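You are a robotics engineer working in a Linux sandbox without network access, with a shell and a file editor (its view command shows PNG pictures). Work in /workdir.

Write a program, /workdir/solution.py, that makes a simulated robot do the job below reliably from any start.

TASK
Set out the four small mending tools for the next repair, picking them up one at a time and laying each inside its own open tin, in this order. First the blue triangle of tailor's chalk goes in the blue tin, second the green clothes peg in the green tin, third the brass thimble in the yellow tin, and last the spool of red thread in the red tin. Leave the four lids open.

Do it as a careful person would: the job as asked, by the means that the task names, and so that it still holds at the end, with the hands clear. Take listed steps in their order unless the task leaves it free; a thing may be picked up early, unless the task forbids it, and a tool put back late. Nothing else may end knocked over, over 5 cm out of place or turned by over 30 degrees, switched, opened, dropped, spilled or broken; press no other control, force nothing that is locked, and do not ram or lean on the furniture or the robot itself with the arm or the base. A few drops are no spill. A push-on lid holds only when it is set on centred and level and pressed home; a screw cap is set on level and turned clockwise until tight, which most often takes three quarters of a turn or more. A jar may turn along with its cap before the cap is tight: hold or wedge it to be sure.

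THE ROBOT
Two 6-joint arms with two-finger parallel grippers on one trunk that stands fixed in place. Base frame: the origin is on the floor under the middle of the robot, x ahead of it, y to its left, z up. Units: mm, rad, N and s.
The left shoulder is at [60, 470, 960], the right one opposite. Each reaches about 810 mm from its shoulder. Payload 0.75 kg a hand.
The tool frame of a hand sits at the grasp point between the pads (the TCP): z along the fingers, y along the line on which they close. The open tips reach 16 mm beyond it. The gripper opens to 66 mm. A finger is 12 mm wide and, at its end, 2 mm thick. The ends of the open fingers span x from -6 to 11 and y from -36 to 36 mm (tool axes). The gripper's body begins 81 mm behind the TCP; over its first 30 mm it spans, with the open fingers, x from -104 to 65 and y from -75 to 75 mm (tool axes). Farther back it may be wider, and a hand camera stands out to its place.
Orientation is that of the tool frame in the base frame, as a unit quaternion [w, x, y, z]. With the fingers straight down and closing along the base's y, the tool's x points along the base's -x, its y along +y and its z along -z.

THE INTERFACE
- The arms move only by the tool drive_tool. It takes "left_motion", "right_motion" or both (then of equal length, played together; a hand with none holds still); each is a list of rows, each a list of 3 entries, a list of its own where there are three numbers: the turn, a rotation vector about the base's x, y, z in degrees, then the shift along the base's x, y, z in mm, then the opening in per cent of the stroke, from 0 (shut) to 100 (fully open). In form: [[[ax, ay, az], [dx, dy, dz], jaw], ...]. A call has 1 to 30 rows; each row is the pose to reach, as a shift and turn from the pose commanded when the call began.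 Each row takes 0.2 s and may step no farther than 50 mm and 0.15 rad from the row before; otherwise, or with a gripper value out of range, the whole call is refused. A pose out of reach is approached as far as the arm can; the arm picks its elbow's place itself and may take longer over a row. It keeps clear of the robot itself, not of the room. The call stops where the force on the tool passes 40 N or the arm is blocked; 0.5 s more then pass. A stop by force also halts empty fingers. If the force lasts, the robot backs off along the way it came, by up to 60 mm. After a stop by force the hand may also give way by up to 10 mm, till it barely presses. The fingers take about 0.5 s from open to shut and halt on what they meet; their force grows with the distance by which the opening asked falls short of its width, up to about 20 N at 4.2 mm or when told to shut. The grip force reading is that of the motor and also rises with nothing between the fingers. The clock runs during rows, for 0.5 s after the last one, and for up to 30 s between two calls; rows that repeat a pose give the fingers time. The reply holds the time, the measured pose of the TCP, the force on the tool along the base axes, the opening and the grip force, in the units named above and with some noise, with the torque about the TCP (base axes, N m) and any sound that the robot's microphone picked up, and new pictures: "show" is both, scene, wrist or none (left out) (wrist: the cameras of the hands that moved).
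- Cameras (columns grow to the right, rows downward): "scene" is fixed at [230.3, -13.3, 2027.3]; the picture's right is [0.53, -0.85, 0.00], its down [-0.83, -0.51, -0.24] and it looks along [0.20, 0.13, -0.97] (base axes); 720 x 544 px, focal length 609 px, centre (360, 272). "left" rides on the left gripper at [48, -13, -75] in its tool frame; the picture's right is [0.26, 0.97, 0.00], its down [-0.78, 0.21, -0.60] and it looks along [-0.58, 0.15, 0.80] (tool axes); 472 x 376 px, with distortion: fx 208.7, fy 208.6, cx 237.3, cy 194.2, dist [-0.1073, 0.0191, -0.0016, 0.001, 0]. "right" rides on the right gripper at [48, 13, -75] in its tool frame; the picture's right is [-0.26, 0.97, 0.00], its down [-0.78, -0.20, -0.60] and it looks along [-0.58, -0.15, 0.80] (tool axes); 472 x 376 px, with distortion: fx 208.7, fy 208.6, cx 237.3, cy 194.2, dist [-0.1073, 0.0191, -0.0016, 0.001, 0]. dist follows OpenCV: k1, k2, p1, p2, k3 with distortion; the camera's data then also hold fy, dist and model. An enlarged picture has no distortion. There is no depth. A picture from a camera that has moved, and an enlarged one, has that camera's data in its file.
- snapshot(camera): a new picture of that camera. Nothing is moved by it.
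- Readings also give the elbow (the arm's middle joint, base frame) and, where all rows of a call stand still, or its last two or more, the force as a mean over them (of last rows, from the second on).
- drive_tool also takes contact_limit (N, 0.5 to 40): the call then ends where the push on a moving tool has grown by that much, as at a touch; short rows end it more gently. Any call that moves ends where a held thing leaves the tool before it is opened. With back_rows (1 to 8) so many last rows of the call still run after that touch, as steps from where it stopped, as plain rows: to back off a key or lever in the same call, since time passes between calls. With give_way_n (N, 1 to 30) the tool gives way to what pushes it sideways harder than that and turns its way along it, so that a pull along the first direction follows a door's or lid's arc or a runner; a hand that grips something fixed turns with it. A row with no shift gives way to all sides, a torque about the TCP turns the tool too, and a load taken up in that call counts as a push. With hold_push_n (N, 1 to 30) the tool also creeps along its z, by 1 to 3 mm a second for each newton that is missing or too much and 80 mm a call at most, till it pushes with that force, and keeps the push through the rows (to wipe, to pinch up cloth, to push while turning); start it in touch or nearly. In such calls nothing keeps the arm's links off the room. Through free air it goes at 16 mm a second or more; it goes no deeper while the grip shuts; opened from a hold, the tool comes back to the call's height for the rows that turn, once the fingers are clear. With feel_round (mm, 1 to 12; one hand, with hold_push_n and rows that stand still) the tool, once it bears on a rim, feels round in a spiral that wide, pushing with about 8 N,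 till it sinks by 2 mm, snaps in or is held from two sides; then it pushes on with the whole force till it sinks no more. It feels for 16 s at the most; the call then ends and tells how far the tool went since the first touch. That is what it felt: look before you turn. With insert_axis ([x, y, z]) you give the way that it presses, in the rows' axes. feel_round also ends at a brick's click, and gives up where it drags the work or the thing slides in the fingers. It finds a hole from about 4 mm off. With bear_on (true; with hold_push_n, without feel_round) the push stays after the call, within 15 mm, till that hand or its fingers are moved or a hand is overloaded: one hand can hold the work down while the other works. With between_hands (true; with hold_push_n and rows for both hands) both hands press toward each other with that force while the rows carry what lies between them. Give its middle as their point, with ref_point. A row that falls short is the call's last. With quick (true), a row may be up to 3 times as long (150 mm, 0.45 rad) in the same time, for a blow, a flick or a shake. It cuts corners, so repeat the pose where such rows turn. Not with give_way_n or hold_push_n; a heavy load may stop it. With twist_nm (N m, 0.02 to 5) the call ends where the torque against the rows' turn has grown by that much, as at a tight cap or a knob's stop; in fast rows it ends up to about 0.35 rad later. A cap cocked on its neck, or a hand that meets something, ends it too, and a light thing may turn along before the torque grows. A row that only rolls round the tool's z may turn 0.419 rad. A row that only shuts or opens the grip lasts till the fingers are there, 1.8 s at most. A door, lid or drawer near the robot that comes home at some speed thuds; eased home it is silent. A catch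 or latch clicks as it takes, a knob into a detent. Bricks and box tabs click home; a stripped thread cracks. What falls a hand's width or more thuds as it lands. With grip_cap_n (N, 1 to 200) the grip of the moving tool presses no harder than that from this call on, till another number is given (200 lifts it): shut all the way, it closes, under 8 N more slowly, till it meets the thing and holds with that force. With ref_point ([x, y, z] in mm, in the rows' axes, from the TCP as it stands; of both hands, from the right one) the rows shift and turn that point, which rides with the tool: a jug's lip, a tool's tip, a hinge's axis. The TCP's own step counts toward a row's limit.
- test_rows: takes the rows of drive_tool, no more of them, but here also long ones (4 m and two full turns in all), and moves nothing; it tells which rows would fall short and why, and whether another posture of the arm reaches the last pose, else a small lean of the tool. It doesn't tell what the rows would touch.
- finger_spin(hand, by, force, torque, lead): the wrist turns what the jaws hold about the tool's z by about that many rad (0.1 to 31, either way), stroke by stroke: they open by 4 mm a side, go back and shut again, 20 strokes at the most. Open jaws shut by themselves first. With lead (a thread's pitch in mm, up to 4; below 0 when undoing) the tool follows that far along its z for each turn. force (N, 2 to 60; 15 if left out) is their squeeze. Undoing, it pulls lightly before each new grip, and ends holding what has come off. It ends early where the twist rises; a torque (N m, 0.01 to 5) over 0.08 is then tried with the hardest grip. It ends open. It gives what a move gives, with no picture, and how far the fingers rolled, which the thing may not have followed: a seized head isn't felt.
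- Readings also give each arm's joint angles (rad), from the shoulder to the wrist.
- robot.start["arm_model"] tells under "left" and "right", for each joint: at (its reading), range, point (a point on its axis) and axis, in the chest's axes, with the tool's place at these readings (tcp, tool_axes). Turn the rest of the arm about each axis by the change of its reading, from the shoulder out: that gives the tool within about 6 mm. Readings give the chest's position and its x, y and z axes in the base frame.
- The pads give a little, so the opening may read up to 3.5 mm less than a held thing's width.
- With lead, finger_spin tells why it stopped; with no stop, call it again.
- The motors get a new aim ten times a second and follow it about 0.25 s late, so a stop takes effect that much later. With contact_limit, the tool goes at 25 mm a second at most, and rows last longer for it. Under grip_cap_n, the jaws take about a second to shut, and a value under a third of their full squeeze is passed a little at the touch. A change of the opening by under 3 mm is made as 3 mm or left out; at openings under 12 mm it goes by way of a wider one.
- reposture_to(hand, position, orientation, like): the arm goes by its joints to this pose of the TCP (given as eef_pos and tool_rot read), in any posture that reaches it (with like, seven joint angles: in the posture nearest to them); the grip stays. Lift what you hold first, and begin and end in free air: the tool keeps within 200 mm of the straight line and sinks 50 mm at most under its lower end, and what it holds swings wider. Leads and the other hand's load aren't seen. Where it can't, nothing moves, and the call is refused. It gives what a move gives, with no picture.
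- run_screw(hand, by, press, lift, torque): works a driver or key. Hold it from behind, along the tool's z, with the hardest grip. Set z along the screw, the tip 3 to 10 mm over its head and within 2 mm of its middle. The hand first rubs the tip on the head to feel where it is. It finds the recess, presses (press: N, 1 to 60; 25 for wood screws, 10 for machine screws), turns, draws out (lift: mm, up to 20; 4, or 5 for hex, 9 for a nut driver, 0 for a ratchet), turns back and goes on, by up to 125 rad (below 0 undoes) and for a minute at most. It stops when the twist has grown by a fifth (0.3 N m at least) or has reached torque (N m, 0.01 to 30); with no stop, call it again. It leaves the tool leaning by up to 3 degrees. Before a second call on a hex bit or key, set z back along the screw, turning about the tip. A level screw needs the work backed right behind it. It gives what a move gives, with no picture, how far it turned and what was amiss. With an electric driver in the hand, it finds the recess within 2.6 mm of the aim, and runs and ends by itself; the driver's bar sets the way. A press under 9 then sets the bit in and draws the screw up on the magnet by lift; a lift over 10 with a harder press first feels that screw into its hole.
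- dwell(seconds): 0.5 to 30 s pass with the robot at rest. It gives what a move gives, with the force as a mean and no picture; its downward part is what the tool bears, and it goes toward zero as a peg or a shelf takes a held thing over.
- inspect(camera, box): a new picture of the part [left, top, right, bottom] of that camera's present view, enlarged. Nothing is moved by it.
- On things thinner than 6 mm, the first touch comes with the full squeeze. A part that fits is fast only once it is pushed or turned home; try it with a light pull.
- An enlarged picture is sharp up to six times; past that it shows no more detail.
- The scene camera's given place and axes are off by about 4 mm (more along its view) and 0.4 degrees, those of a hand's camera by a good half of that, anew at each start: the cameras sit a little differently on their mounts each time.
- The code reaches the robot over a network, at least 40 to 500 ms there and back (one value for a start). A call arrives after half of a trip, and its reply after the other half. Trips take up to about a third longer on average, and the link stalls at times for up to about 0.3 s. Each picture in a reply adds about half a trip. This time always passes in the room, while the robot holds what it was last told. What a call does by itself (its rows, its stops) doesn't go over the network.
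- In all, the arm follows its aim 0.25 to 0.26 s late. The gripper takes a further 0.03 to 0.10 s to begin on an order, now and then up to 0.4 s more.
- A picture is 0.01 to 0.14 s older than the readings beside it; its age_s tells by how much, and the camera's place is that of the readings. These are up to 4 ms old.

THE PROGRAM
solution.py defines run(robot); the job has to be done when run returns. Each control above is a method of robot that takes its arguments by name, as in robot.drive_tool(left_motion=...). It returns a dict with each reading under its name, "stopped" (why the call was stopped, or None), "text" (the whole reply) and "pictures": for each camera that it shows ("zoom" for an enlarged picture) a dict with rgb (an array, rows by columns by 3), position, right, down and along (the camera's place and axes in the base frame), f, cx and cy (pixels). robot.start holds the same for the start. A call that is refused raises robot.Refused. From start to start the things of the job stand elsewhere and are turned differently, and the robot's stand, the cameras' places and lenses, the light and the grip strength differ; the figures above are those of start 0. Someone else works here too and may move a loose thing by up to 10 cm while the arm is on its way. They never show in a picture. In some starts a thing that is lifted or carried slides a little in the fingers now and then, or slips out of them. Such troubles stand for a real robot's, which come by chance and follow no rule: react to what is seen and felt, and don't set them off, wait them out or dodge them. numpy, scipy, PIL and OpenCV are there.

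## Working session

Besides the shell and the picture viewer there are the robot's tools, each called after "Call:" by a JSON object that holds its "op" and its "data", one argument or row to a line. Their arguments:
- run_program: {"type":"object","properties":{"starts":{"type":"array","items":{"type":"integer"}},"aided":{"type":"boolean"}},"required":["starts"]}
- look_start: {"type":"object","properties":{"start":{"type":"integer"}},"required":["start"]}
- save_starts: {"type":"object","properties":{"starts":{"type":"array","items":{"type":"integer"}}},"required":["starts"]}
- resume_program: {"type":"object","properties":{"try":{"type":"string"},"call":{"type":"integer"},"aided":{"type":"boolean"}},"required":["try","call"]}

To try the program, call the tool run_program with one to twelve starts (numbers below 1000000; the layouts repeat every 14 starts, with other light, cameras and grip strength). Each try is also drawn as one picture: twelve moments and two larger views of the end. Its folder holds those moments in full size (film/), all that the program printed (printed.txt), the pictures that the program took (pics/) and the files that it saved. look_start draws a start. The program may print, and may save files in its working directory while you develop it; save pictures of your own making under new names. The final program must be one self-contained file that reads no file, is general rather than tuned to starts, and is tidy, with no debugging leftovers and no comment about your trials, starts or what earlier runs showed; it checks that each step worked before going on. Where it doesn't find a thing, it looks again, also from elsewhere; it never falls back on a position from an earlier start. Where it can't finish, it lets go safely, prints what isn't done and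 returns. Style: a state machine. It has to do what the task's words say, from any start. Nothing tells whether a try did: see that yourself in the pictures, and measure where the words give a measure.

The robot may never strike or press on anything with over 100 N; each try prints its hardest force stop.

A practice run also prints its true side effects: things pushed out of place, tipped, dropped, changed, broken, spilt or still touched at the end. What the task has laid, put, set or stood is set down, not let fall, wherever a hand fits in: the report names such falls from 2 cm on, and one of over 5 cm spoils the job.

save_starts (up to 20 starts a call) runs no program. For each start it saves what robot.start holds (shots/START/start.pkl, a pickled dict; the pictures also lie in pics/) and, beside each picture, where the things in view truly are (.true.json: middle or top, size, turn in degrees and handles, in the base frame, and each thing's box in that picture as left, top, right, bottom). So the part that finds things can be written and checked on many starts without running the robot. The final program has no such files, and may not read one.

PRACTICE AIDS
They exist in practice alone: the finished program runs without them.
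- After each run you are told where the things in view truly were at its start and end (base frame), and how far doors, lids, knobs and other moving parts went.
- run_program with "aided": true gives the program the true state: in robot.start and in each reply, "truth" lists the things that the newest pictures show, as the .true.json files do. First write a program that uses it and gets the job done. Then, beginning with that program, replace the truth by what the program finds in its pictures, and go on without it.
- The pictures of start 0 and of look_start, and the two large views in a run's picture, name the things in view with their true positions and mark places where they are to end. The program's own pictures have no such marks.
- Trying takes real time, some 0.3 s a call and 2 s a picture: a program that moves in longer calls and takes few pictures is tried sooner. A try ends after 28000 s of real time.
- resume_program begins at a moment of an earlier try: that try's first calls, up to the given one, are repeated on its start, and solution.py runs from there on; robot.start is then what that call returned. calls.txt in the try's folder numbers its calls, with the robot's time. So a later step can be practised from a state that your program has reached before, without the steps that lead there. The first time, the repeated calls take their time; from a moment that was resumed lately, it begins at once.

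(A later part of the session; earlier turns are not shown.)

Call:
{"op": "run_program", "data": {
  "starts": [200,201,202,203,204,205,206,207,208,209,210,211]
}}

```text
start 200: the program ran to its end; ended at 284 s after 237 calls; force stops 0; side effects: none; picture: runs/020_start200/film.png
truly, at the start (base frame, mm): tailors chalk middle [322.0, 177.0, 928.0], turned -76.0 degrees; blue hinged tin top [435.0, 260.0, 929.0], turned -90.0 degrees; clothes peg middle [314.0, 92.0, 930.0], turned -155.0 degrees; green hinged tin top [435.0, 100.0, 929.0], turned -90.0 degrees; thimble middle [325.0, -50.0, 935.0], turned -90.0 degrees; yellow hinged tin top [435.0, -60.0, 929.0], turned -90.0 degrees; thread spool middle [325.0, -180.0, 947.0], turned -90.0 degrees; red hinged tin top [435.0, -220.0, 929.0], turned -90.0 degrees; peg leg ag middle [313.0, 101.0, 930.0], turned to -0.0 degrees (shut 0.0, open 17.0); yellow hinged tin lid middle [497.0, -60.0, 1031.0], turned to 105.0 degrees (shut 0.0, open 105.0); green hinged tin lid middle [497.0, 100.0, 1031.0], turned to 105.0 degrees (shut 0.0, open 105.0); yellow hinged tin middle [435.0, -60.0, 955.0], turned -90.0 degrees; red hinged tin lid middle [497.0, -220.0, 1031.0], turned to 105.0 degrees (shut 0.0, open 105.0); green hinged tin middle [435.0, 100.0, 955.0], turned -90.0 degrees; red hinged tin middle [435.0, -220.0, 955.0], turned -90.0 degrees; blue hinged tin lid middle [497.0, 260.0, 1031.0], turned to 105.0 degrees (shut 0.0, open 105.0)
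truly, at the end (base frame, mm): tailors chalk middle [450.0, 258.0, 932.0], turned -115.0 degrees; blue hinged tin top [436.0, 256.0, 929.0], turned -90.0 degrees; clothes peg middle [435.0, 93.0, 934.0], turned -177.0 degrees; green hinged tin top [436.0, 94.0, 929.0], turned -90.0 degrees; thimble middle [451.0, -63.0, 939.0], turned -77.0 degrees; yellow hinged tin top [436.0, -57.0, 929.0], turned -90.0 degrees; thread spool middle [443.0, -223.0, 951.0], turned -78.0 degrees; red hinged tin top [435.0, -220.0, 929.0], turned -90.0 degrees; yellow duster middle [432.0, -812.0, 926.0], its own corners [[314.0, -731.0, 926.0], [349.0, -925.0, 926.0], [545.0, -890.0, 926.0], [509.0, -696.0, 926.0]], 100% lying open; blue hinged tin lid middle [498.0, 257.0, 1031.0], turned to 105.0 degrees (shut 0.0, open 105.0); card laundry ticket middle [560.0, 410.0, 925.0], turned -90.0 degrees; measuring jug middle [610.0, -687.0, 983.0], turned -120.0 degrees; blue hinged tin middle [436.0, 256.0, 955.0], turned -90.0 degrees; detergent cup middle [650.0, -530.0, 958.0], turned -90.0 degrees; red hinged tin lid middle [497.0, -220.0, 1031.0], turned to 105.0 degrees (shut 0.0, open 105.0); card laundry ticket middle [620.0, 410.0, 925.0], turned -95.0 degrees
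truly, parts that move: peg leg ag turns from 0 (shut) to 17 (open) degrees: -0 at the start, -0 to -0 on the way, -0 at the end; yellow hinged tin lid turns from 0 (shut) to 105 (open) degrees: 105 at the start, 104.9 to 105 on the way, 105 at the end; green hinged tin lid turns from 0 (shut) to 105 (open) degrees: 105 at the start, 105 to 105 on the way, 105 at the end; red hinged tin lid turns from 0 (shut) to 105 (open) degrees: 105 at the start, 105 to 105 on the way, 105 at the end; blue hinged tin lid turns from 0 (shut) to 105 (open) degrees: 105 at the start, 105 to 105 on the way, 105 at the end; peg leg cm turns from 0 (shut) to 17 (open) degrees: -0 at the start, -0 to -0 on the way, -0 at the end; peg leg cj turns from 0 (shut) to 17 (open) degrees: -0 at the start, -0 to -0 on the way, -0 at the end; peg leg ck turns from 0 (shut) to 17 (open) degrees: -0 at the start, -0 to -0 on the way, -0 at the end

start 201: the program ran to its end; ended at 266 s after 235 calls; force stops 0; side effects: none; picture: runs/020_start201/film.png
truly, at the start (base frame, mm): tailors chalk middle [337.0, 298.0, 928.0], turned 133.0 degrees; blue hinged tin top [435.0, 210.0, 929.0], turned -90.0 degrees; clothes peg middle [329.0, 40.0, 930.0], turned -90.0 degrees; green hinged tin top [435.0, 50.0, 929.0], turned -90.0 degrees; thimble middle [325.0, -100.0, 935.0], turned -90.0 degrees; yellow hinged tin top [435.0, -110.0, 929.0], turned -90.0 degrees; thread spool middle [325.0, -230.0, 947.0], turned -90.0 degrees; red hinged tin top [435.0, -270.0, 929.0], turned -90.0 degrees; peg leg ag middle [321.0, 43.0, 930.0], turned to -0.0 degrees (shut 0.0, open 17.0); green hinged tin lid middle [497.0, 50.0, 1031.0], turned to 105.0 degrees (shut 0.0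, open 105.0); yellow hinged tin lid middle [497.0, -110.0, 1031.0], turned to 105.0 degrees (shut 0.0, open 105.0); blue hinged tin lid middle [497.0, 210.0, 1031.0], turned to 105.0 degrees (shut 0.0, open 105.0); green hinged tin middle [435.0, 50.0, 955.0], turned -90.0 degrees; yellow hinged tin middle [435.0, -110.0, 955.0], turned -90.0 degrees; blue hinged tin middle [435.0, 210.0, 955.0], turned -90.0 degrees; red hinged tin lid middle [497.0, -270.0, 1031.0], turned to 105.0 degrees (shut 0.0, open 105.0)
truly, at the end (base frame, mm): tailors chalk middle [434.0, 208.0, 932.0], turned 125.0 degrees; blue hinged tin top [435.0, 208.0, 929.0], turned -90.0 degrees; clothes peg middle [434.0, 46.0, 934.0], turned -179.0 degrees; green hinged tin top [435.0, 50.0, 929.0], turned -90.0 degrees; thimble middle [447.0, -116.0, 939.0], turned -82.0 degrees; yellow hinged tin top [435.0, -110.0, 929.0], turned -90.0 degrees; thread spool middle [444.0, -274.0, 951.0], turned -78.0 degrees; red hinged tin top [435.0, -270.0, 929.0], turned -90.0 degrees; rechargeable cell middle [361.0, 641.0, 932.0], turned -96.0 degrees; rechargeable cell middle [412.0, 641.0, 932.0], turned -89.0 degrees; red hinged tin lid middle [497.0, -270.0, 1031.0], turned to 105.0 degrees (shut 0.0, open 105.0); red hinged tin middle [435.0, -270.0, 955.0], turned -90.0 degrees; measuring jug middle [610.0, -737.0, 983.0], turned -120.0 degrees; card laundry ticket middle [560.0, 360.0, 925.0], turned -90.0 degrees; yellow duster middle [432.0, -862.0, 926.0], its own corners [[314.0, -781.0, 926.0], [349.0, -975.0, 926.0], [545.0, -940.0, 926.0], [509.0, -746.0, 926.0]], 100% lying open; detergent cup middle [650.0, -580.0, 958.0], turned -90.0 degrees
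truly, parts that move: peg leg ag turns from 0 (shut) to 17 (open) degrees: -0 at the start, -0 to -0 on the way, -0 at the end; green hinged tin lid turns from 0 (shut) to 105 (open) degrees: 105 at the start, 105 to 105 on the way, 105 at the end; yellow hinged tin lid turns from 0 (shut) to 105 (open) degrees: 105 at the start, 105 to 105 on the way, 105 at the end; blue hinged tin lid turns from 0 (shut) to 105 (open) degrees: 105 at the start, 105 to 105 on the way, 105 at the end; red hinged tin lid turns from 0 (shut) to 105 (open) degrees: 105 at the start, 105 to 105 on the way, 105 at the end

start 202: the program ran to its end; ended at 315 s after 250 calls; force stops 0; side effects: none; picture: runs/020_start202/film.png
truly, at the start (base frame, mm): tailors chalk middle [332.0, 200.0, 928.0], turned -85.0 degrees; blue hinged tin top [435.0, 160.0, 929.0], turned -90.0 degrees; clothes peg middle [342.0, -4.0, 930.0], turned 74.0 degrees; green hinged tin top [435.0, 0.0, 929.0], turned -90.0 degrees; thimble middle [325.0, -150.0, 935.0], turned -90.0 degrees; yellow hinged tin top [435.0, -160.0, 929.0], turned -90.0 degrees; thread spool middle [325.0, -280.0, 947.0], turned -90.0 degrees; red hinged tin top [435.0, -320.0, 929.0], turned -90.0 degrees; yellow hinged tin lid middle [497.0, -160.0, 1031.0], turned to 105.0 degrees (shut 0.0, open 105.0); rechargeable cell middle [361.0, 591.0, 932.0], turned -96.0 degrees; red hinged tin lid middle [497.0, -320.0, 1031.0], turned to 105.0 degrees (shut 0.0, open 105.0); yellow hinged tin middle [435.0, -160.0, 955.0], turned -90.0 degrees; rechargeable cell middle [411.0, 591.0, 932.0], turned -89.0 degrees; red hinged tin middle [435.0, -320.0, 955.0], turned -90.0 degrees; peg leg ag middle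 [349.0, -9.0, 930.0], turned to -0.0 degrees (shut 0.0, open 17.0); green hinged tin lid middle [497.0, 0.0, 1031.0], turned to 105.0 degrees (shut 0.0, open 105.0)
truly, at the end (base frame, mm): tailors chalk middle [447.0, 162.0, 932.0], turned -114.0 degrees; blue hinged tin top [436.0, 157.0, 929.0], turned -90.0 degrees; clothes peg middle [433.0, -8.0, 934.0], turned -176.0 degrees; green hinged tin top [430.0, -6.0, 929.0], turned -90.0 degrees; thimble middle [450.0, -161.0, 939.0], turned -83.0 degrees; yellow hinged tin top [435.0, -158.0, 929.0], turned -90.0 degrees; thread spool middle [440.0, -318.0, 951.0], turned -72.0 degrees; red hinged tin top [435.0, -320.0, 929.0], turned -90.0 degrees; red hinged tin lid middle [497.0, -320.0, 1031.0], turned to 105.0 degrees (shut 0.0, open 105.0); red hinged tin middle [435.0, -320.0, 955.0], turned -90.0 degrees; peg leg cm middle [604.0, -446.0, 936.0], turned to -0.0 degrees (shut 0.0, open 17.0); clothes peg middle [613.0, -448.0, 936.0], turned -87.0 degrees; detergent cup middle [650.0, -630.0, 958.0], turned -90.0 degrees; measuring jug middle [610.0, -787.0, 983.0], turned -120.0 degrees; yellow duster middle [433.0, -911.0, 926.0], its own corners [[314.0, -831.0, 926.0], [349.0, -1025.0, 926.0], [545.0, -990.0, 926.0], [510.0, -796.0, 926.0]], 100% lying open; peg leg cn middle [636.0, -448.0, 936.0], turned to -0.0 degrees (shut 0.0, open 17.0)
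truly, parts that move: yellow hinged tin lid turns from 0 (shut) to 105 (open) degrees: 105 at the start, 105 to 105 on the way, 105 at the end; red hinged tin lid turns from 0 (shut) to 105 (open) degrees: 105 at the start, 105 to 105 on the way, 105 at the end; peg leg ag turns from 0 (shut) to 17 (open) degrees: -0 at the start, -0 to -0 on the way, -0 at the end; green hinged tin lid turns from 0 (shut) to 105 (open) degrees: 105 at the start, 105 to 105 on the way, 105 at the end; leak alarm switch turns from 0 (shut) to 36 (open) degrees: -0 at the start, -0 to -0 on the way, -0 at the end; peg leg cm turns from 0 (shut) to 17 (open) degrees: -0 at the start, -0 to -0 on the way, -0 at the end; blue hinged tin lid turns from 0 (shut) to 105 (open) degrees: 105 at the start, 105 to 105 on the way, 105 at the end; moisture meter switch turns from 0 (shut) to 36 (open) degrees: -0 at the start, -0 to -0 on the way, -0 at the end

start 203: the program ran to its end; ended at 259 s after 227 calls; force stops 0; side effects: none; picture: runs/020_start203/film.png
truly, at the start (base frame, mm): tailors chalk middle [375.0, 198.0, 928.0], turned 124.0 degrees; blue hinged tin top [485.0, 210.0, 929.0], turned -90.0 degrees; clothes peg middle [379.0, 40.0, 930.0], turned -90.0 degrees; green hinged tin top [485.0, 50.0, 929.0], turned -90.0 degrees; thimble middle [375.0, -100.0, 935.0], turned -90.0 degrees; yellow hinged tin top [485.0, -110.0, 929.0], turned -90.0 degrees; thread spool middle [388.0, -228.0, 947.0], turned 119.0 degrees; red hinged tin top [485.0, -270.0, 929.0], turned -90.0 degrees; peg leg ag middle [371.0, 43.0, 930.0], turned to -0.0 degrees (shut 0.0, open 17.0); yellow hinged tin lid middle [547.0, -110.0, 1031.0], turned to 105.0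 degrees (shut 0.0, open 105.0); yellow hinged tin middle [485.0, -110.0, 955.0], turned -90.0 degrees; green hinged tin lid middle [547.0, 50.0, 1031.0], turned to 105.0 degrees (shut 0.0, open 105.0); green hinged tin middle [485.0, 50.0, 955.0], turned -90.0 degrees; blue hinged tin lid middle [547.0, 210.0, 1031.0], turned to 105.0 degrees (shut 0.0, open 105.0); blue hinged tin middle [485.0, 210.0, 955.0], turned -90.0 degrees; red hinged tin lid middle [547.0, -270.0, 1031.0], turned to 105.0 degrees (shut 0.0, open 105.0)
truly, at the end (base frame, mm): tailors chalk middle [487.0, 204.0, 932.0], turned 125.0 degrees; blue hinged tin top [486.0, 207.0, 929.0], turned -90.0 degrees; clothes peg middle [480.0, 51.0, 934.0], turned 180.0 degrees; green hinged tin top [484.0, 52.0, 929.0], turned -90.0 degrees; thimble middle [497.0, -116.0, 939.0], turned -102.0 degrees; yellow hinged tin top [486.0, -107.0, 929.0], turned -90.0 degrees; thread spool middle [491.0, -272.0, 951.0], turned 129.0 degrees; red hinged tin top [485.0, -270.0, 929.0], turned -90.0 degrees; red hinged tin lid middle [547.0, -270.0, 1031.0], turned to 105.0 degrees (shut 0.0, open 105.0); red hinged tin middle [485.0, -270.0, 955.0], turned -90.0 degrees; yellow duster middle [482.0, -862.0, 926.0], its own corners [[364.0, -781.0, 926.0], [399.0, -975.0, 926.0], [595.0, -940.0, 926.0], [559.0, -746.0, 926.0]], 100% lying open
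truly, parts that move: peg leg ag turns from 0 (shut) to 17 (open) degrees: -0 at the start, -0 to -0 on the way, -0 at the end; yellow hinged tin lid turns from 0 (shut) to 105 (open) degrees: 105 at the start, 105 to 105 on the way, 105 at the end; green hinged tin lid turns from 0 (shut) to 105 (open) degrees: 105 at the start, 105 to 105 on the way, 105 at the end; blue hinged tin lid turns from 0 (shut) to 105 (open) degrees: 105 at the start, 105 to 105 on the way, 105 at the end; red hinged tin lid turns from 0 (shut) to 105 (open) degrees: 105 at the start, 105 to 105 on the way, 105 at the end; cells drawer slides from 0 (shut) to 460 (open) mm: 0 at the start, 0 to 0 on the way, 0 at the end; peg leg cm turns from 0 (shut) to 17 (open) degrees: -0 at the start, -0 to -0 on the way, -0 at the end; peg leg cj turns from 0 (shut) to 17 (open) degrees: -0 at the start, -0 to -0 on the way, -0 at the end

start 204: the program ran to its end; ended at 270 s after 244 calls; force stops 0; side effects: none; picture: runs/020_start204/film.png
truly, at the start (base frame, mm): tailors chalk middle [398.0, 251.0, 928.0], turned -108.0 degrees; blue hinged tin top [485.0, 210.0, 929.0], turned -90.0 degrees; clothes peg middle [379.0, 40.0, 930.0], turned -90.0 degrees; green hinged tin top [485.0, 50.0, 929.0], turned -90.0 degrees; thimble middle [347.0, -116.0, 935.0], turned 3.0 degrees; yellow hinged tin top [485.0, -110.0, 929.0], turned -90.0 degrees; thread spool middle [375.0, -230.0, 947.0], turned -90.0 degrees; red hinged tin top [485.0, -270.0, 929.0], turned -90.0 degrees; rechargeable cell middle [411.0, 641.0, 932.0], turned -96.0 degrees; yellow hinged tin middle [485.0, -110.0, 955.0], turned -90.0 degrees; yellow hinged tin lid middle [547.0,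 -110.0, 1031.0], turned to 105.0 degrees (shut 0.0, open 105.0); peg leg ag middle [371.0, 43.0, 930.0], turned to -0.0 degrees (shut 0.0, open 17.0); rechargeable cell middle [462.0, 641.0, 932.0], turned -89.0 degrees; red hinged tin middle [485.0, -270.0, 955.0], turned -90.0 degrees; red hinged tin lid middle [547.0, -270.0, 1031.0], turned to 105.0 degrees (shut 0.0, open 105.0); green hinged tin middle [485.0, 50.0, 955.0], turned -90.0 degrees
truly, at the end (base frame, mm): tailors chalk middle [498.0, 208.0, 932.0], turned -115.0 degrees; blue hinged tin top [486.0, 207.0, 929.0], turned -90.0 degrees; clothes peg middle [480.0, 57.0, 934.0], turned 178.0 degrees; green hinged tin top [482.0, 57.0, 929.0], turned -90.0 degrees; thimble middle [497.0, -111.0, 939.0], turned 60.0 degrees; yellow hinged tin top [486.0, -108.0, 929.0], turned -90.0 degrees; thread spool middle [491.0, -269.0, 951.0], turned -78.0 degrees; red hinged tin top [485.0, -270.0, 929.0], turned -90.0 degrees; rechargeable cell middle [411.0, 641.0, 932.0], turned -96.0 degrees; red hinged tin lid middle [547.0, -270.0, 1031.0], turned to 105.0 degrees (shut 0.0, open 105.0); red hinged tin middle [485.0, -270.0, 955.0], turned -90.0 degrees; yellow duster middle [482.0, -862.0, 926.0], its own corners [[364.0, -781.0, 926.0], [399.0, -975.0, 926.0], [595.0, -940.0, 926.0], [559.0, -746.0, 926.0]], 100% lying open; card laundry ticket middle [610.0, 360.0, 925.0], turned -90.0 degrees
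truly, parts that move: yellow hinged tin lid turns from 0 (shut) to 105 (open) degrees: 105 at the start, 105 to 105 on the way, 105 at the end; peg leg ag turns from 0 (shut) to 17 (open) degrees: -0 at the start, -0 to -0 on the way, -0 at the end; red hinged tin lid turns from 0 (shut) to 105 (open) degrees: 105 at the start, 105 to 105 on the way, 105 at the end; blue hinged tin lid turns from 0 (shut) to 105 (open) degrees: 105 at the start, 105 to 105 on the way, 105 at the end; green hinged tin lid turns from 0 (shut) to 105 (open) degrees: 105 at the start, 105 to 105 on the way, 105 at the end; cells drawer slides from 0 (shut) to 460 (open) mm: 0 at the start, 0 to 0 on the way, 0 at the end; peg leg cm turns from 0 (shut) to 17 (open) degrees: -0 at the start, -0 to -0 on the way, -0 at the end; peg leg cj turns from 0 (shut) to 17 (open) degrees: -0 at the start, -0 to -0 on the way, -0 at the end

start 205: the program ran to its end; ended at 426 s after 320 calls; force stops 0; side effects: none; picture: runs/020_start205/film.png
truly, at the start (base frame, mm): tailors chalk middle [239.0, 150.0, 928.0], turned 169.0 degrees; blue hinged tin top [385.0, 210.0, 929.0], turned -90.0 degrees; clothes peg middle [279.0, 40.0, 930.0], turned -90.0 degrees; green hinged tin top [385.0, 50.0, 929.0], turned -90.0 degrees; thimble middle [275.0, -100.0, 935.0], turned -90.0 degrees; yellow hinged tin top [385.0, -110.0, 929.0], turned -90.0 degrees; thread spool middle [284.0, -227.0, 947.0], turned -168.0 degrees; red hinged tin top [385.0, -270.0, 929.0], turned -90.0 degrees; yellow hinged tin lid middle [447.0, -110.0, 1031.0], turned to 105.0 degrees (shut 0.0, open 105.0); yellow hinged tin middle [385.0, -110.0, 955.0], turned -90.0 degrees; red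 hinged tin lid middle [447.0, -270.0, 1031.0], turned to 105.0 degrees (shut 0.0, open 105.0); red hinged tin middle [385.0, -270.0, 955.0], turned -90.0 degrees; rechargeable cell middle [311.0, 641.0, 932.0], turned -96.0 degrees; rechargeable cell middle [362.0, 641.0, 932.0], turned -89.0 degrees; peg leg ag middle [271.0, 43.0, 930.0], turned to -0.0 degrees (shut 0.0, open 17.0); green hinged tin lid middle [447.0, 50.0, 1031.0], turned to 105.0 degrees (shut 0.0, open 105.0)
truly, at the end (base frame, mm): tailors chalk middle [385.0, 212.0, 932.0], turned 123.0 degrees; blue hinged tin top [386.0, 205.0, 929.0], turned -90.0 degrees; clothes peg middle [383.0, 53.0, 940.0], turned 0.0 degrees; green hinged tin top [385.0, 50.0, 929.0], turned -90.0 degrees; thimble middle [398.0, -114.0, 939.0], turned -70.0 degrees; yellow hinged tin top [385.0, -107.0, 929.0], turned -90.0 degrees; thread spool middle [391.0, -269.0, 951.0], turned -157.0 degrees; red hinged tin top [385.0, -270.0, 929.0], turned -90.0 degrees; red hinged tin lid middle [447.0, -270.0, 1031.0], turned to 105.0 degrees (shut 0.0, open 105.0); card laundry ticket middle [510.0, 360.0, 925.0], turned -90.0 degrees; measuring jug middle [560.0, -737.0, 983.0], turned -120.0 degrees; red hinged tin middle [385.0, -270.0, 955.0], turned -90.0 degrees; detergent cup middle [600.0, -580.0, 958.0], turned -90.0 degrees; blue hinged tin lid middle [448.0, 205.0, 1031.0], turned to 105.0 degrees (shut 0.0, open 105.0); yellow duster middle [382.0, -862.0, 926.0], its own corners [[264.0, -781.0, 926.0], [299.0, -975.0, 926.0], [495.0, -940.0, 926.0], [459.0, -746.0, 926.0]], 100% lying open; blue hinged tin middle [386.0, 205.0, 955.0], turned -90.0 degrees
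truly, parts that move: yellow hinged tin lid turns from 0 (shut) to 105 (open) degrees: 105 at the start, 105 to 105 on the way, 105 at the end; red hinged tin lid turns from 0 (shut) to 105 (open) degrees: 105 at the start, 105 to 105 on the way, 105 at the end; peg leg ag turns from 0 (shut) to 17 (open) degrees: -0 at the start, -0 to -0 on the way, -0 at the end; green hinged tin lid turns from 0 (shut) to 105 (open) degrees: 105 at the start, 105 to 105 on the way, 105 at the end; leak alarm switch turns from 0 (shut) to 36 (open) degrees: -0 at the start, -0 to -0 on the way, -0 at the end; blue hinged tin lid turns from 0 (shut) to 105 (open) degrees: 105 at the start, 104.9 to 105 on the way, 105 at the end
GRIP: the tool is not where it was seen

start 206: the program ran to its end; ended at 346 s after 301 calls; force stops 0; side effects: none; picture: runs/020_start206/film.png
truly, at the start (base frame, mm): tailors chalk middle [366.0, 266.0, 928.0], turned -50.0 degrees; blue hinged tin top [485.0, 210.0, 929.0], turned -90.0 degrees; clothes peg middle [367.0, 40.0, 930.0], turned -86.0 degrees; green hinged tin top [485.0, 50.0, 929.0], turned -90.0 degrees; thimble middle [375.0, -100.0, 935.0], turned -90.0 degrees; yellow hinged tin top [485.0, -110.0, 929.0], turned -90.0 degrees; thread spool middle [375.0, -230.0, 947.0], turned -90.0 degrees; red hinged tin top [485.0, -270.0, 929.0], turned -90.0 degrees; peg leg ag middle [359.0, 43.0, 930.0], turned to -0.0 degrees (shut 0.0, open 17.0); yellow hinged tin lid middle [547.0, -110.0, 1031.0], turned to 105.0 degrees (shut 0.0, open 105.0); yellow hinged tin middle [485.0, -110.0, 955.0], turned -90.0 degrees; green hinged tin lid middle [547.0, 50.0, 1031.0], turned to 105.0 degrees (shut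 0.0, open 105.0); green hinged tin middle [485.0, 50.0, 955.0], turned -90.0 degrees; blue hinged tin lid middle [547.0, 210.0, 1031.0], turned to 105.0 degrees (shut 0.0, open 105.0); blue hinged tin middle [485.0, 210.0, 955.0], turned -90.0 degrees; red hinged tin lid middle [547.0, -270.0, 1031.0], turned to 105.0 degrees (shut 0.0, open 105.0)
truly, at the end (base frame, mm): tailors chalk middle [493.0, 220.0, 932.0], turned -176.0 degrees; blue hinged tin top [488.0, 209.0, 929.0], turned -90.0 degrees; clothes peg middle [481.0, 51.0, 934.0], turned 179.0 degrees; green hinged tin top [484.0, 50.0, 929.0], turned -90.0 degrees; thimble middle [492.0, -115.0, 939.0], turned -78.0 degrees; yellow hinged tin top [484.0, -111.0, 929.0], turned -90.0 degrees; thread spool middle [491.0, -269.0, 951.0], turned -78.0 degrees; red hinged tin top [485.0, -270.0, 929.0], turned -90.0 degrees; red hinged tin lid middle [547.0, -270.0, 1031.0], turned to 105.0 degrees (shut 0.0, open 105.0); red hinged tin middle [485.0, -270.0, 955.0], turned -90.0 degrees
truly, parts that move: peg leg ag turns from 0 (shut) to 17 (open) degrees: -0 at the start, -0 to -0 on the way, -0 at the end; yellow hinged tin lid turns from 0 (shut) to 105 (open) degrees: 105 at the start, 105 to 105 on the way, 105 at the end; green hinged tin lid turns from 0 (shut) to 105 (open) degrees: 105 at the start, 105 to 105 on the way, 105 at the end; blue hinged tin lid turns from 0 (shut) to 105 (open) degrees: 105 at the start, 105 to 105 on the way, 105 at the end; red hinged tin lid turns from 0 (shut) to 105 (open) degrees: 105 at the start, 105 to 105 on the way, 105 at the end; cells drawer slides from 0 (shut) to 460 (open) mm: 0 at the start, 0 to 0 on the way, 0 at the end; peg leg cm turns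 from 0 (shut) to 17 (open) degrees: -0 at the start, -0 to -0 on the way, -0 at the end; peg leg cj turns from 0 (shut) to 17 (open) degrees: -0 at the start, -0 to -0 on the way, -0 at the end
GRIP: the tool is not where it was seen
CARRY: stopped in row 9 (left hand): the held thing left the tool; the commanded pose is now the measured one

start 207: the program ran to its end; ended at 324 s after 268 calls; force stops 0; side effects: none; picture: runs/020_start207/film.png
truly, at the start (base frame, mm): tailors chalk middle [335.0, 331.0, 928.0], turned 66.0 degrees; blue hinged tin top [435.0, 260.0, 929.0], turned -90.0 degrees; clothes peg middle [303.0, 93.0, 930.0], turned 87.0 degrees; green hinged tin top [435.0, 100.0, 929.0], turned -90.0 degrees; thimble middle [325.0, -50.0, 935.0], turned -90.0 degrees; yellow hinged tin top [435.0, -60.0, 929.0], turned -90.0 degrees; thread spool middle [325.0, -180.0, 947.0], turned -90.0 degrees; red hinged tin top [435.0, -220.0, 929.0], turned -90.0 degrees; peg leg ag middle [311.0, 90.0, 930.0], turned to -0.0 degrees (shut 0.0, open 17.0); green hinged tin lid middle [497.0, 100.0, 1031.0], turned to 105.0 degrees (shut 0.0, open 105.0); yellow hinged tin lid middle [497.0, -60.0, 1031.0], turned to 105.0 degrees (shut 0.0, open 105.0); green hinged tin middle [435.0, 100.0, 955.0], turned -90.0 degrees; yellow hinged tin middle [435.0, -60.0, 955.0], turned -90.0 degrees; red hinged tin lid middle [497.0, -220.0, 1031.0], turned to 105.0 degrees (shut 0.0, open 105.0); blue hinged tin lid middle [497.0, 260.0, 1031.0], turned to 105.0 degrees (shut 0.0, open 105.0); red hinged tin middle [435.0, -220.0, 955.0], turned -90.0 degrees
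truly, at the end (base frame, mm): tailors chalk middle [436.0, 255.0, 932.0], turned 122.0 degrees; blue hinged tin top [435.0, 256.0, 929.0], turned -90.0 degrees; clothes peg middle [436.0, 94.0, 934.0], turned -176.0 degrees; green hinged tin top [436.0, 95.0, 929.0], turned -90.0 degrees; thimble middle [453.0, -57.0, 939.0], turned -76.0 degrees; yellow hinged tin top [435.0, -56.0, 929.0], turned -90.0 degrees; thread spool middle [441.0, -219.0, 951.0], turned -78.0 degrees; red hinged tin top [435.0, -220.0, 929.0], turned -90.0 degrees; rechargeable cell middle [361.0, 691.0, 932.0], turned -96.0 degrees; rechargeable cell middle [411.0, 691.0, 932.0], turned -89.0 degrees; yellow duster middle [433.0, -811.0, 926.0], its own corners [[314.0, -731.0, 926.0], [349.0, -925.0, 926.0], [545.0, -890.0, 926.0], [510.0, -696.0, 926.0]], 100% lying open; leak alarm middle [383.0, 850.0, 938.0], turned -90.0 degrees; measuring jug middle [610.0, -687.0, 983.0], turned -120.0 degrees; blue hinged tin lid middle [497.0, 257.0, 1031.0], turned to 105.0 degrees (shut 0.0, open 105.0); card laundry ticket middle [560.0, 410.0, 925.0], turned -90.0 degrees; red hinged tin lid middle [497.0, -220.0, 1031.0], turned to 105.0 degrees (shut 0.0, open 105.0)
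truly, parts that move: peg leg ag turns from 0 (shut) to 17 (open) degrees: -0 at the start, -0 to -0 on the way, -0 at the end; green hinged tin lid turns from 0 (shut) to 105 (open) degrees: 105 at the start, 105 to 105 on the way, 105 at the end; yellow hinged tin lid turns from 0 (shut) to 105 (open) degrees: 105 at the start, 104.9 to 105 on the way, 104.9 at the end; red hinged tin lid turns from 0 (shut) to 105 (open) degrees: 105 at the start, 105 to 105 on the way, 105 at the end; blue hinged tin lid turns from 0 (shut) to 105 (open) degrees: 105 at the start, 105 to 105 on the way, 105 at the end
GRIP: the tool is not where it was seen

start 208: the program ran to its end; ended at 269 s after 232 calls; force stops 0; side effects: none; picture: runs/020_start208/film.png
truly, at the start (base frame, mm): tailors chalk middle [336.0, 256.0, 928.0], turned -110.0 degrees; blue hinged tin top [435.0, 160.0, 929.0], turned -90.0 degrees; clothes peg middle [299.0, -8.0, 930.0], turned 119.0 degrees; green hinged tin top [435.0, 0.0, 929.0], turned -90.0 degrees; thimble middle [325.0, -150.0, 935.0], turned -90.0 degrees; yellow hinged tin top [435.0, -160.0, 929.0], turned -90.0 degrees; thread spool middle [325.0, -280.0, 947.0], turned -90.0 degrees; red hinged tin top [435.0, -320.0, 929.0], turned -90.0 degrees; yellow hinged tin lid middle [497.0, -160.0, 1031.0], turned to 105.0 degrees (shut 0.0, open 105.0); yellow hinged tin middle [435.0, -160.0, 955.0], turned -90.0 degrees; rechargeable cell middle [361.0, 591.0, 932.0], turned -96.0 degrees; red hinged tin lid middle [497.0, -320.0, 1031.0], turned to 105.0 degrees (shut 0.0, open 105.0); rechargeable cell middle [412.0, 591.0, 932.0], turned -89.0 degrees; red hinged tin middle [435.0, -320.0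, 955.0], turned -90.0 degrees; peg leg ag middle [308.0, -7.0, 930.0], turned to -0.0 degrees (shut 0.0, open 17.0); green hinged tin lid middle [497.0, 0.0, 1031.0], turned to 105.0 degrees (shut 0.0, open 105.0)
truly, at the end (base frame, mm): tailors chalk middle [431.0, 202.0, 932.0], turned -79.0 degrees; blue hinged tin top [436.0, 160.0, 929.0], turned -90.0 degrees; clothes peg middle [438.0, -11.0, 934.0], turned -179.0 degrees; green hinged tin top [435.0, 0.0, 929.0], turned -90.0 degrees; thimble middle [452.0, -167.0, 939.0], turned -80.0 degrees; yellow hinged tin top [435.0, -159.0, 929.0], turned -90.0 degrees; thread spool middle [442.0, -322.0, 951.0], turned -73.0 degrees; red hinged tin top [435.0, -320.0, 929.0], turned -90.0 degrees; red hinged tin lid middle [497.0, -320.0, 1031.0], turned to 105.0 degrees (shut 0.0, open 105.0); red hinged tin middle [435.0, -320.0, 955.0], turned -90.0 degrees; detergent cup middle [650.0, -630.0, 958.0], turned -90.0 degrees; measuring jug middle [610.0, -787.0, 983.0], turned -120.0 degrees
truly, parts that move: yellow hinged tin lid turns from 0 (shut) to 105 (open) degrees: 105 at the start, 105 to 105 on the way, 105 at the end; red hinged tin lid turns from 0 (shut) to 105 (open) degrees: 105 at the start, 105 to 105 on the way, 105 at the end; peg leg ag turns from 0 (shut) to 17 (open) degrees: -0 at the start, -0 to -0 on the way, -0 at the end; green hinged tin lid turns from 0 (shut) to 105 (open) degrees: 105 at the start, 105 to 105 on the way, 105 at the end; blue hinged tin lid turns from 0 (shut) to 105 (open) degrees: 105 at the start, 104.7 to 105 on the way, 104.7 at the end
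ALIGN: stopped in row 4 (left hand): the held thing left the tool; the commanded pose is now the measured one

start 209: the program ran to its end; ended at 353 s after 265 calls; force stops 0; side effects: none; picture: runs/020_start209/film.png
truly, at the start (base frame, mm): tailors chalk middle [347.0, 297.0, 928.0], turned -69.0 degrees; blue hinged tin top [435.0, 260.0, 929.0], turned -90.0 degrees; clothes peg middle [329.0, 90.0, 930.0], turned -90.0 degrees; green hinged tin top [435.0, 100.0, 929.0], turned -90.0 degrees; thimble middle [325.0, -50.0, 935.0], turned -90.0 degrees; yellow hinged tin top [435.0, -60.0, 929.0], turned -90.0 degrees; thread spool middle [325.0, -180.0, 947.0], turned -90.0 degrees; red hinged tin top [435.0, -220.0, 929.0], turned -90.0 degrees; peg leg ag middle [321.0, 93.0, 930.0], turned to -0.0 degrees (shut 0.0, open 17.0); green hinged tin lid middle [497.0, 100.0, 1031.0], turned to 105.0 degrees (shut 0.0, open 105.0); green hinged tin middle [435.0, 100.0, 955.0], turned -90.0 degrees; blue hinged tin lid middle [497.0, 260.0, 1031.0], turned to 105.0 degrees (shut 0.0, open 105.0); blue hinged tin middle [435.0, 260.0, 955.0], turned -90.0 degrees; yellow hinged tin lid middle [497.0, -60.0, 1031.0], turned to 105.0 degrees (shut 0.0, open 105.0); red hinged tin lid middle [497.0, -220.0, 1031.0], turned to 105.0 degrees (shut 0.0, open 105.0); yellow hinged tin middle [435.0, -60.0, 955.0], turned -90.0 degrees
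truly, at the end (base frame, mm): tailors chalk middle [442.0, 266.0, 932.0], turned 4.0 degrees; blue hinged tin top [436.0, 259.0, 929.0], turned -90.0 degrees; clothes peg middle [438.0, 92.0, 934.0], turned -177.0 degrees; green hinged tin top [437.0, 94.0, 929.0], turned -90.0 degrees; thimble middle [451.0, -64.0, 939.0], turned -72.0 degrees; yellow hinged tin top [435.0, -58.0, 929.0], turned -90.0 degrees; thread spool middle [441.0, -222.0, 951.0], turned -73.0 degrees; red hinged tin top [435.0, -220.0, 929.0], turned -90.0 degrees; rechargeable cell middle [361.0, 691.0, 932.0], turned -96.0 degrees; rechargeable cell middle [411.0, 691.0, 932.0], turned -89.0 degrees; yellow duster middle [433.0, -811.0, 926.0], its own corners [[314.0, -731.0, 926.0], [349.0, -925.0, 926.0], [545.0, -890.0, 926.0], [510.0, -696.0, 926.0]], 100% lying open; measuring jug middle [610.0, -687.0, 983.0], turned -120.0 degrees; blue hinged tin lid middle [498.0, 259.0, 1031.0], turned to 105.0 degrees (shut 0.0, open 105.0); card laundry ticket middle [560.0, 410.0, 925.0], turned -90.0 degrees; blue hinged tin middle [436.0, 259.0, 955.0], turned -90.0 degrees; detergent cup middle [650.0, -530.0, 958.0], turned -90.0 degrees
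truly, parts that move: peg leg ag turns from 0 (shut) to 17 (open) degrees: -0 at the start, -0 to -0 on the way, -0 at the end; green hinged tin lid turns from 0 (shut) to 105 (open) degrees: 105 at the start, 105 to 105 on the way, 105 at the end; blue hinged tin lid turns from 0 (shut) to 105 (open) degrees: 105 at the start, 105 to 105 on the way, 105 at the end; yellow hinged tin lid turns from 0 (shut) to 105 (open) degrees: 105 at the start, 104.8 to 105 on the way, 104.8 at the end; red hinged tin lid turns from 0 (shut) to 105 (open) degrees: 105 at the start, 105 to 105 on the way, 105 at the end; leak alarm switch turns from 0 (shut) to 36 (open) degrees: -0 at the start, -0 to -0 on the way, -0 at the end
GRIP: the tool lies otherwise than it was seen
APPROACH: the tool is not where it was seen

start 210: the program ran to its end; ended at 354 s after 305 calls; force stops 0; side effects: none; picture: runs/020_start210/film.png
truly, at the start (base frame, mm): tailors chalk middle [451.0, 352.0, 928.0], turned -160.0 degrees; blue hinged tin top [585.0, 310.0, 929.0], turned -90.0 degrees; clothes peg middle [479.0, 140.0, 930.0], turned -90.0 degrees; green hinged tin top [585.0, 150.0, 929.0], turned -90.0 degrees; thimble middle [452.0, -13.0, 935.0], turned -34.0 degrees; yellow hinged tin top [585.0, -10.0, 929.0], turned -90.0 degrees; thread spool middle [475.0, -130.0, 947.0], turned -90.0 degrees; red hinged tin top [585.0, -170.0, 929.0], turned -90.0 degrees; peg leg ag middle [471.0, 143.0, 930.0], turned to -0.0 degrees (shut 0.0, open 17.0); green hinged tin middle [585.0, 150.0, 955.0], turned -90.0 degrees; blue hinged tin middle [585.0, 310.0, 955.0], turned -90.0 degrees; green hinged tin lid middle [647.0, 150.0, 1031.0], turned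 to 105.0 degrees (shut 0.0, open 105.0); blue hinged tin lid middle [647.0, 310.0, 1031.0], turned to 105.0 degrees (shut 0.0, open 105.0); yellow hinged tin middle [585.0, -10.0, 955.0], turned -90.0 degrees; yellow hinged tin lid middle [647.0, -10.0, 1031.0], turned to 105.0 degrees (shut 0.0, open 105.0)
truly, at the end (base frame, mm): tailors chalk middle [584.0, 309.0, 932.0], turned 123.0 degrees; blue hinged tin top [585.0, 310.0, 929.0], turned -90.0 degrees; clothes peg middle [581.0, 147.0, 934.0], turned 178.0 degrees; green hinged tin top [584.0, 155.0, 929.0], turned -90.0 degrees; thimble middle [599.0, 34.0, 937.0], turned 0.0 degrees; yellow hinged tin top [583.0, -10.0, 929.0], turned -90.0 degrees; thread spool middle [592.0, -168.0, 951.0], turned -72.0 degrees; red hinged tin top [585.0, -170.0, 929.0], turned -90.0 degrees; yellow duster middle [583.0, -761.0, 926.0], its own corners [[464.0, -681.0, 926.0], [499.0, -875.0, 926.0], [695.0, -840.0, 926.0], [660.0, -646.0, 926.0]], 100% lying open
truly, parts that move: peg leg ag turns from 0 (shut) to 17 (open) degrees: -0 at the start, -0 to -0 on the way, -0 at the end; green hinged tin lid turns from 0 (shut) to 105 (open) degrees: 105 at the start, 105 to 105 on the way, 105 at the end; blue hinged tin lid turns from 0 (shut) to 105 (open) degrees: 105 at the start, 105 to 105 on the way, 105 at the end; yellow hinged tin lid turns from 0 (shut) to 105 (open) degrees: 105 at the start, 105 to 105 on the way, 105 at the end; cells drawer slides from 0 (shut) to 460 (open) mm: 0 at the start, 0 to 0 on the way, 0 at the end; red hinged tin lid turns from 0 (shut) to 105 (open) degrees: 105 at the start, 105 to 105 on the way, 105 at the end; peg leg cj turns from 0 (shut) to 17 (open) degrees: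 -0 at the start, -0 to -0 on the way, -0 at the end; peg leg cm turns from 0 (shut) to 17 (open) degrees: -0 at the start, -0 to -0 on the way, -0 at the end
LIFT: stopped in row 1 (left hand): the held thing left the tool; the commanded pose is now the measured one
LIFT: stopped in row 4 (left hand): the held thing left the tool; the commanded pose is now the measured one

start 211: the program ran to its end; ended at 327 s after 238 calls; force stops 0; side effects: none; picture: runs/020_start211/film.png
truly, at the start (base frame, mm): tailors chalk middle [377.0, 45.0, 928.0], turned 148.0 degrees; blue hinged tin top [485.0, 110.0, 929.0], turned -90.0 degrees; clothes peg middle [388.0, -55.0, 930.0], turned 44.0 degrees; green hinged tin top [485.0, -50.0, 929.0], turned -90.0 degrees; thimble middle [375.0, -200.0, 935.0], turned -90.0 degrees; yellow hinged tin top [485.0, -210.0, 929.0], turned -90.0 degrees; thread spool middle [375.0, -330.0, 947.0], turned -90.0 degrees; red hinged tin top [485.0, -370.0, 929.0], turned -90.0 degrees; red hinged tin lid middle [547.0, -370.0, 1031.0], turned to 105.0 degrees (shut 0.0, open 105.0); rechargeable cell middle [411.0, 541.0, 932.0], turned -96.0 degrees; yellow hinged tin lid middle [547.0, -210.0, 1031.0], turned to 105.0 degrees (shut 0.0, open 105.0); red hinged tin middle [485.0, -370.0, 955.0], turned -90.0 degrees; yellow hinged tin middle [485.0, -210.0, 955.0], turned -90.0 degrees; rechargeable cell middle [461.0, 541.0, 932.0], turned -89.0 degrees; peg leg ag middle [392.0, -63.0, 930.0], turned to -0.0 degrees (shut 0.0, open 17.0); leak alarm middle [433.0, 700.0, 938.0], turned -90.0 degrees
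truly, at the end (base frame, mm): tailors chalk middle [485.0, 110.0, 932.0], turned 120.0 degrees; blue hinged tin top [485.0, 110.0, 929.0], turned -90.0 degrees; clothes peg middle [481.0, -57.0, 934.0], turned -178.0 degrees; green hinged tin top [484.0, -51.0, 929.0], turned -90.0 degrees; thimble middle [498.0, -211.0, 939.0], turned -79.0 degrees; yellow hinged tin top [485.0, -209.0, 929.0], turned -90.0 degrees; thread spool middle [488.0, -369.0, 951.0], turned -77.0 degrees; red hinged tin top [485.0, -370.0, 929.0], turned -90.0 degrees; red hinged tin lid middle [547.0, -370.0, 1031.0], turned to 105.0 degrees (shut 0.0, open 105.0); red hinged tin middle [485.0, -370.0, 955.0], turned -90.0 degrees
truly, parts that move: red hinged tin lid turns from 0 (shut) to 105 (open) degrees: 105 at the start, 105 to 105 on the way, 105 at the end; yellow hinged tin lid turns from 0 (shut) to 105 (open) degrees: 105 at the start, 105 to 105 on the way, 105 at the end; peg leg ag turns from 0 (shut) to 17 (open) degrees: -0 at the start, -0 to -0 on the way, -0 at the end; peg leg cm turns from 0 (shut) to 17 (open) degrees: -0 at the start, -0 to -0 on the way, -0 at the end; blue hinged tin lid turns from 0 (shut) to 105 (open) degrees: 105 at the start, 105 to 105 on the way, 105 at the end; green hinged tin lid turns from 0 (shut) to 105 (open) degrees: 105 at the start, 105 to 105 on the way, 105 at the end; peg leg cj turns from 0 (shut) to 17 (open) degrees: -0 at the start, -0 to -0 on the way, -0 at the end; peg leg ck turns from 0 (shut) to 17 (open) degrees: -0 at the start, -0 to -0 on the way, -0 at the end
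```

View /workdir/runs/020_start205/film.png

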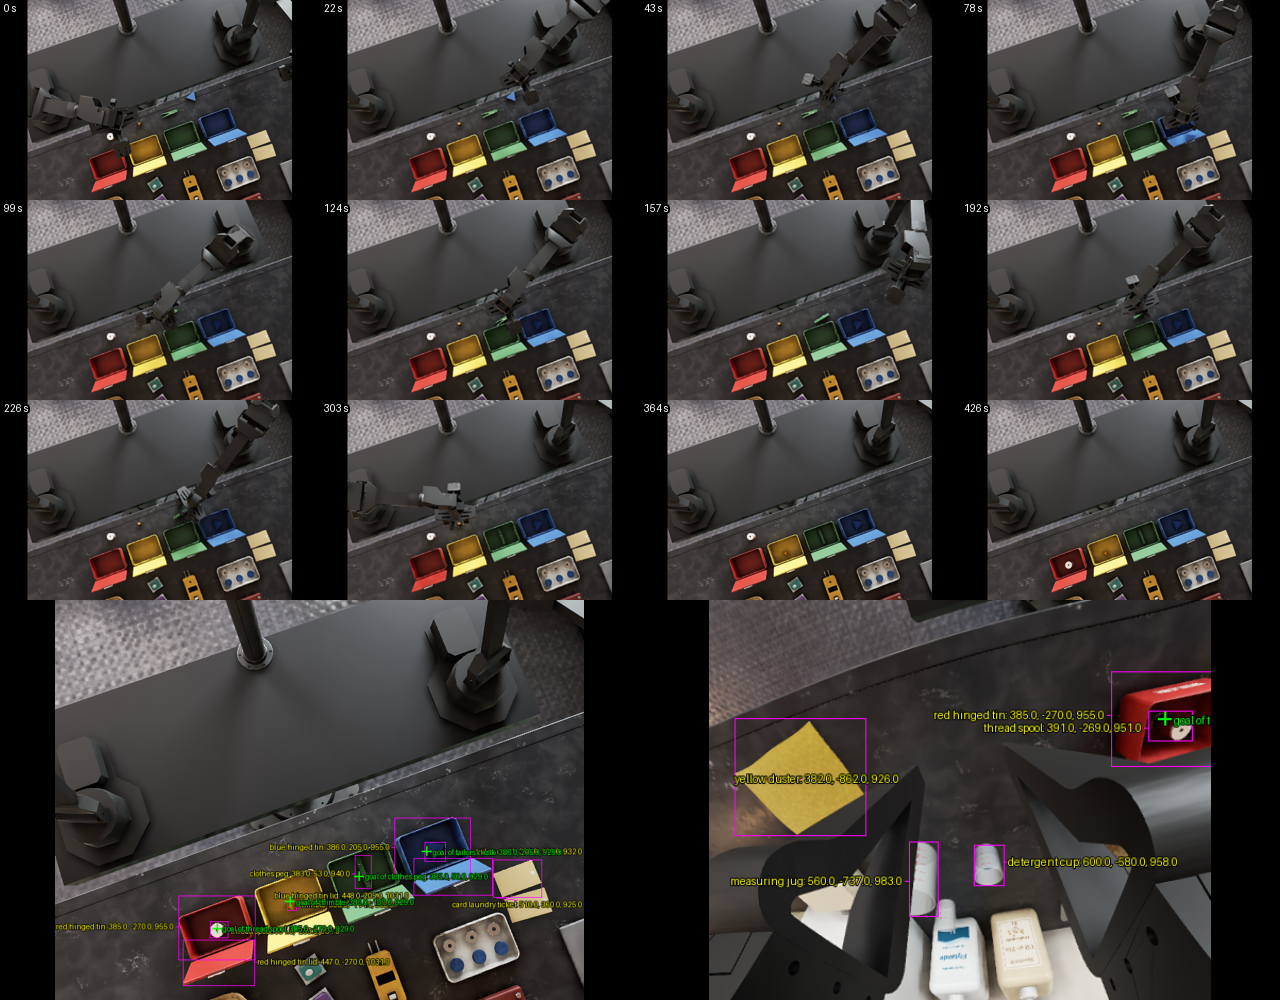

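```bash
cd /workdir; ls runs/020_start205 runs/020_start205/film; ls runs/020_start205/pics | wc -l; cut -c1-140 runs/020_start205/calls.txt | sed -n '1,12p'; grep -n 'scene' runs/020_start205/calls.txt | cut -c1-100
```

```text
runs/020_start205:
calls.txt
film
film.png
pics
printed.txt
solution.py

runs/020_start205/film:
00_0s.png
01_22s.png
02_43s.png
03_78s.png
04_99s.png
05_124s.png
06_157s.png
07_192s.png
08_226s.png
09_303s.png
10_364s.png
11_426s.png
120
1 1.5 s drive_tool
2 5.0 s drive_tool
3 5.2 s snapshot
4 16.4 s inspect
5 21.6 s drive_tool
6 21.7 s snapshot
7 26.5 s drive_tool
8 26.7 s snapshot
9 28.1 s drive_tool
10 29.2 s drive_tool
11 30.3 s drive_tool
12 31.4 s drive_tool
```

```bash
cd /workdir && cat > endv.py <<'E'
import sys,glob,cv2,numpy as np,json
ims=[]
for r in sys.argv[1:]:
    f=sorted(glob.glob(f'runs/{r}/film/*.png'))[-1]
    im=cv2.imread(f); h=cv2.cvtColor(im,cv2.COLOR_BGR2HSV)
    m=((h[...,1]>110)&(h[...,2]>70)&(h[...,0]>40)&(h[...,0]<85)).astype(np.uint8)
    m2=((h[...,1]>70)&(h[...,2]>40)&(h[...,0]>40)&(h[...,0]<85)).astype(np.uint8)
    n,l,st,c=cv2.connectedComponentsWithStats(cv2.morphologyEx(m2,cv2.MORPH_CLOSE,np.ones((7,7),np.uint8)))
    k=1+np.argmax(st[1:,4]); x,y=c[k].astype(int)
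    p=np.pad(im,((220,220),(220,220),(0,0)))[y+220-170:y+220+170,x+220-220:x+220+220]
    p=(255*(p/255.)**0.7).astype(np.uint8)
    p=cv2.resize(p,None,fx=1.5,fy=1.5,interpolation=cv2.INTER_CUBIC); cv2.putText(p,r,(5,20),0,0.6,(255,255,255),2); ims.append(p)
while len(ims)%2: ims.append(ims[0]*0)
cv2.imwrite('v/end.png',np.vstack([np.hstack(ims[i:i+2]) for i in range(0,len(ims),2)]))
E
python3 endv.py 020_start205 020_start208 020_start210 020_start206; ls runs/020_start205/pics | grep png | tr '\n' ' '
```

```text
000_left.png 000_right.png 000_scene.png 004_scene.png 005_zoom.png 009_left.png 011_left.png 021_left.png 030_left.png 033_left.png 039_left.png 041_left.png 048_left.png 072_left.png 076_scene.png 077_zoom.png 080_left.png 082_left.png 092_left.png 099_scene.png 100_zoom.png 103_left.png 107_left.png 132_scene.png 133_zoom.png 135_left.png 139_left.png 164_scene.png 165_zoom.png 167_left.png 170_left.png 178_left.png 186_left.png 188_left.png 198_left.png 200_left.png 203_left.png 233_left.png 237_scene.png 238_zoom.png 240_right.png 243_right.png 252_right.png 263_right.png 266_right.png 272_right.png 275_right.png 278_right.png 301_right.png 306_scene.png 307_zoom.png 309_right.png 312_right.png 317_right.png 324_right.png 326_right.png 331_right.png 334_right.png 338_right.png 357_right.png 
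```

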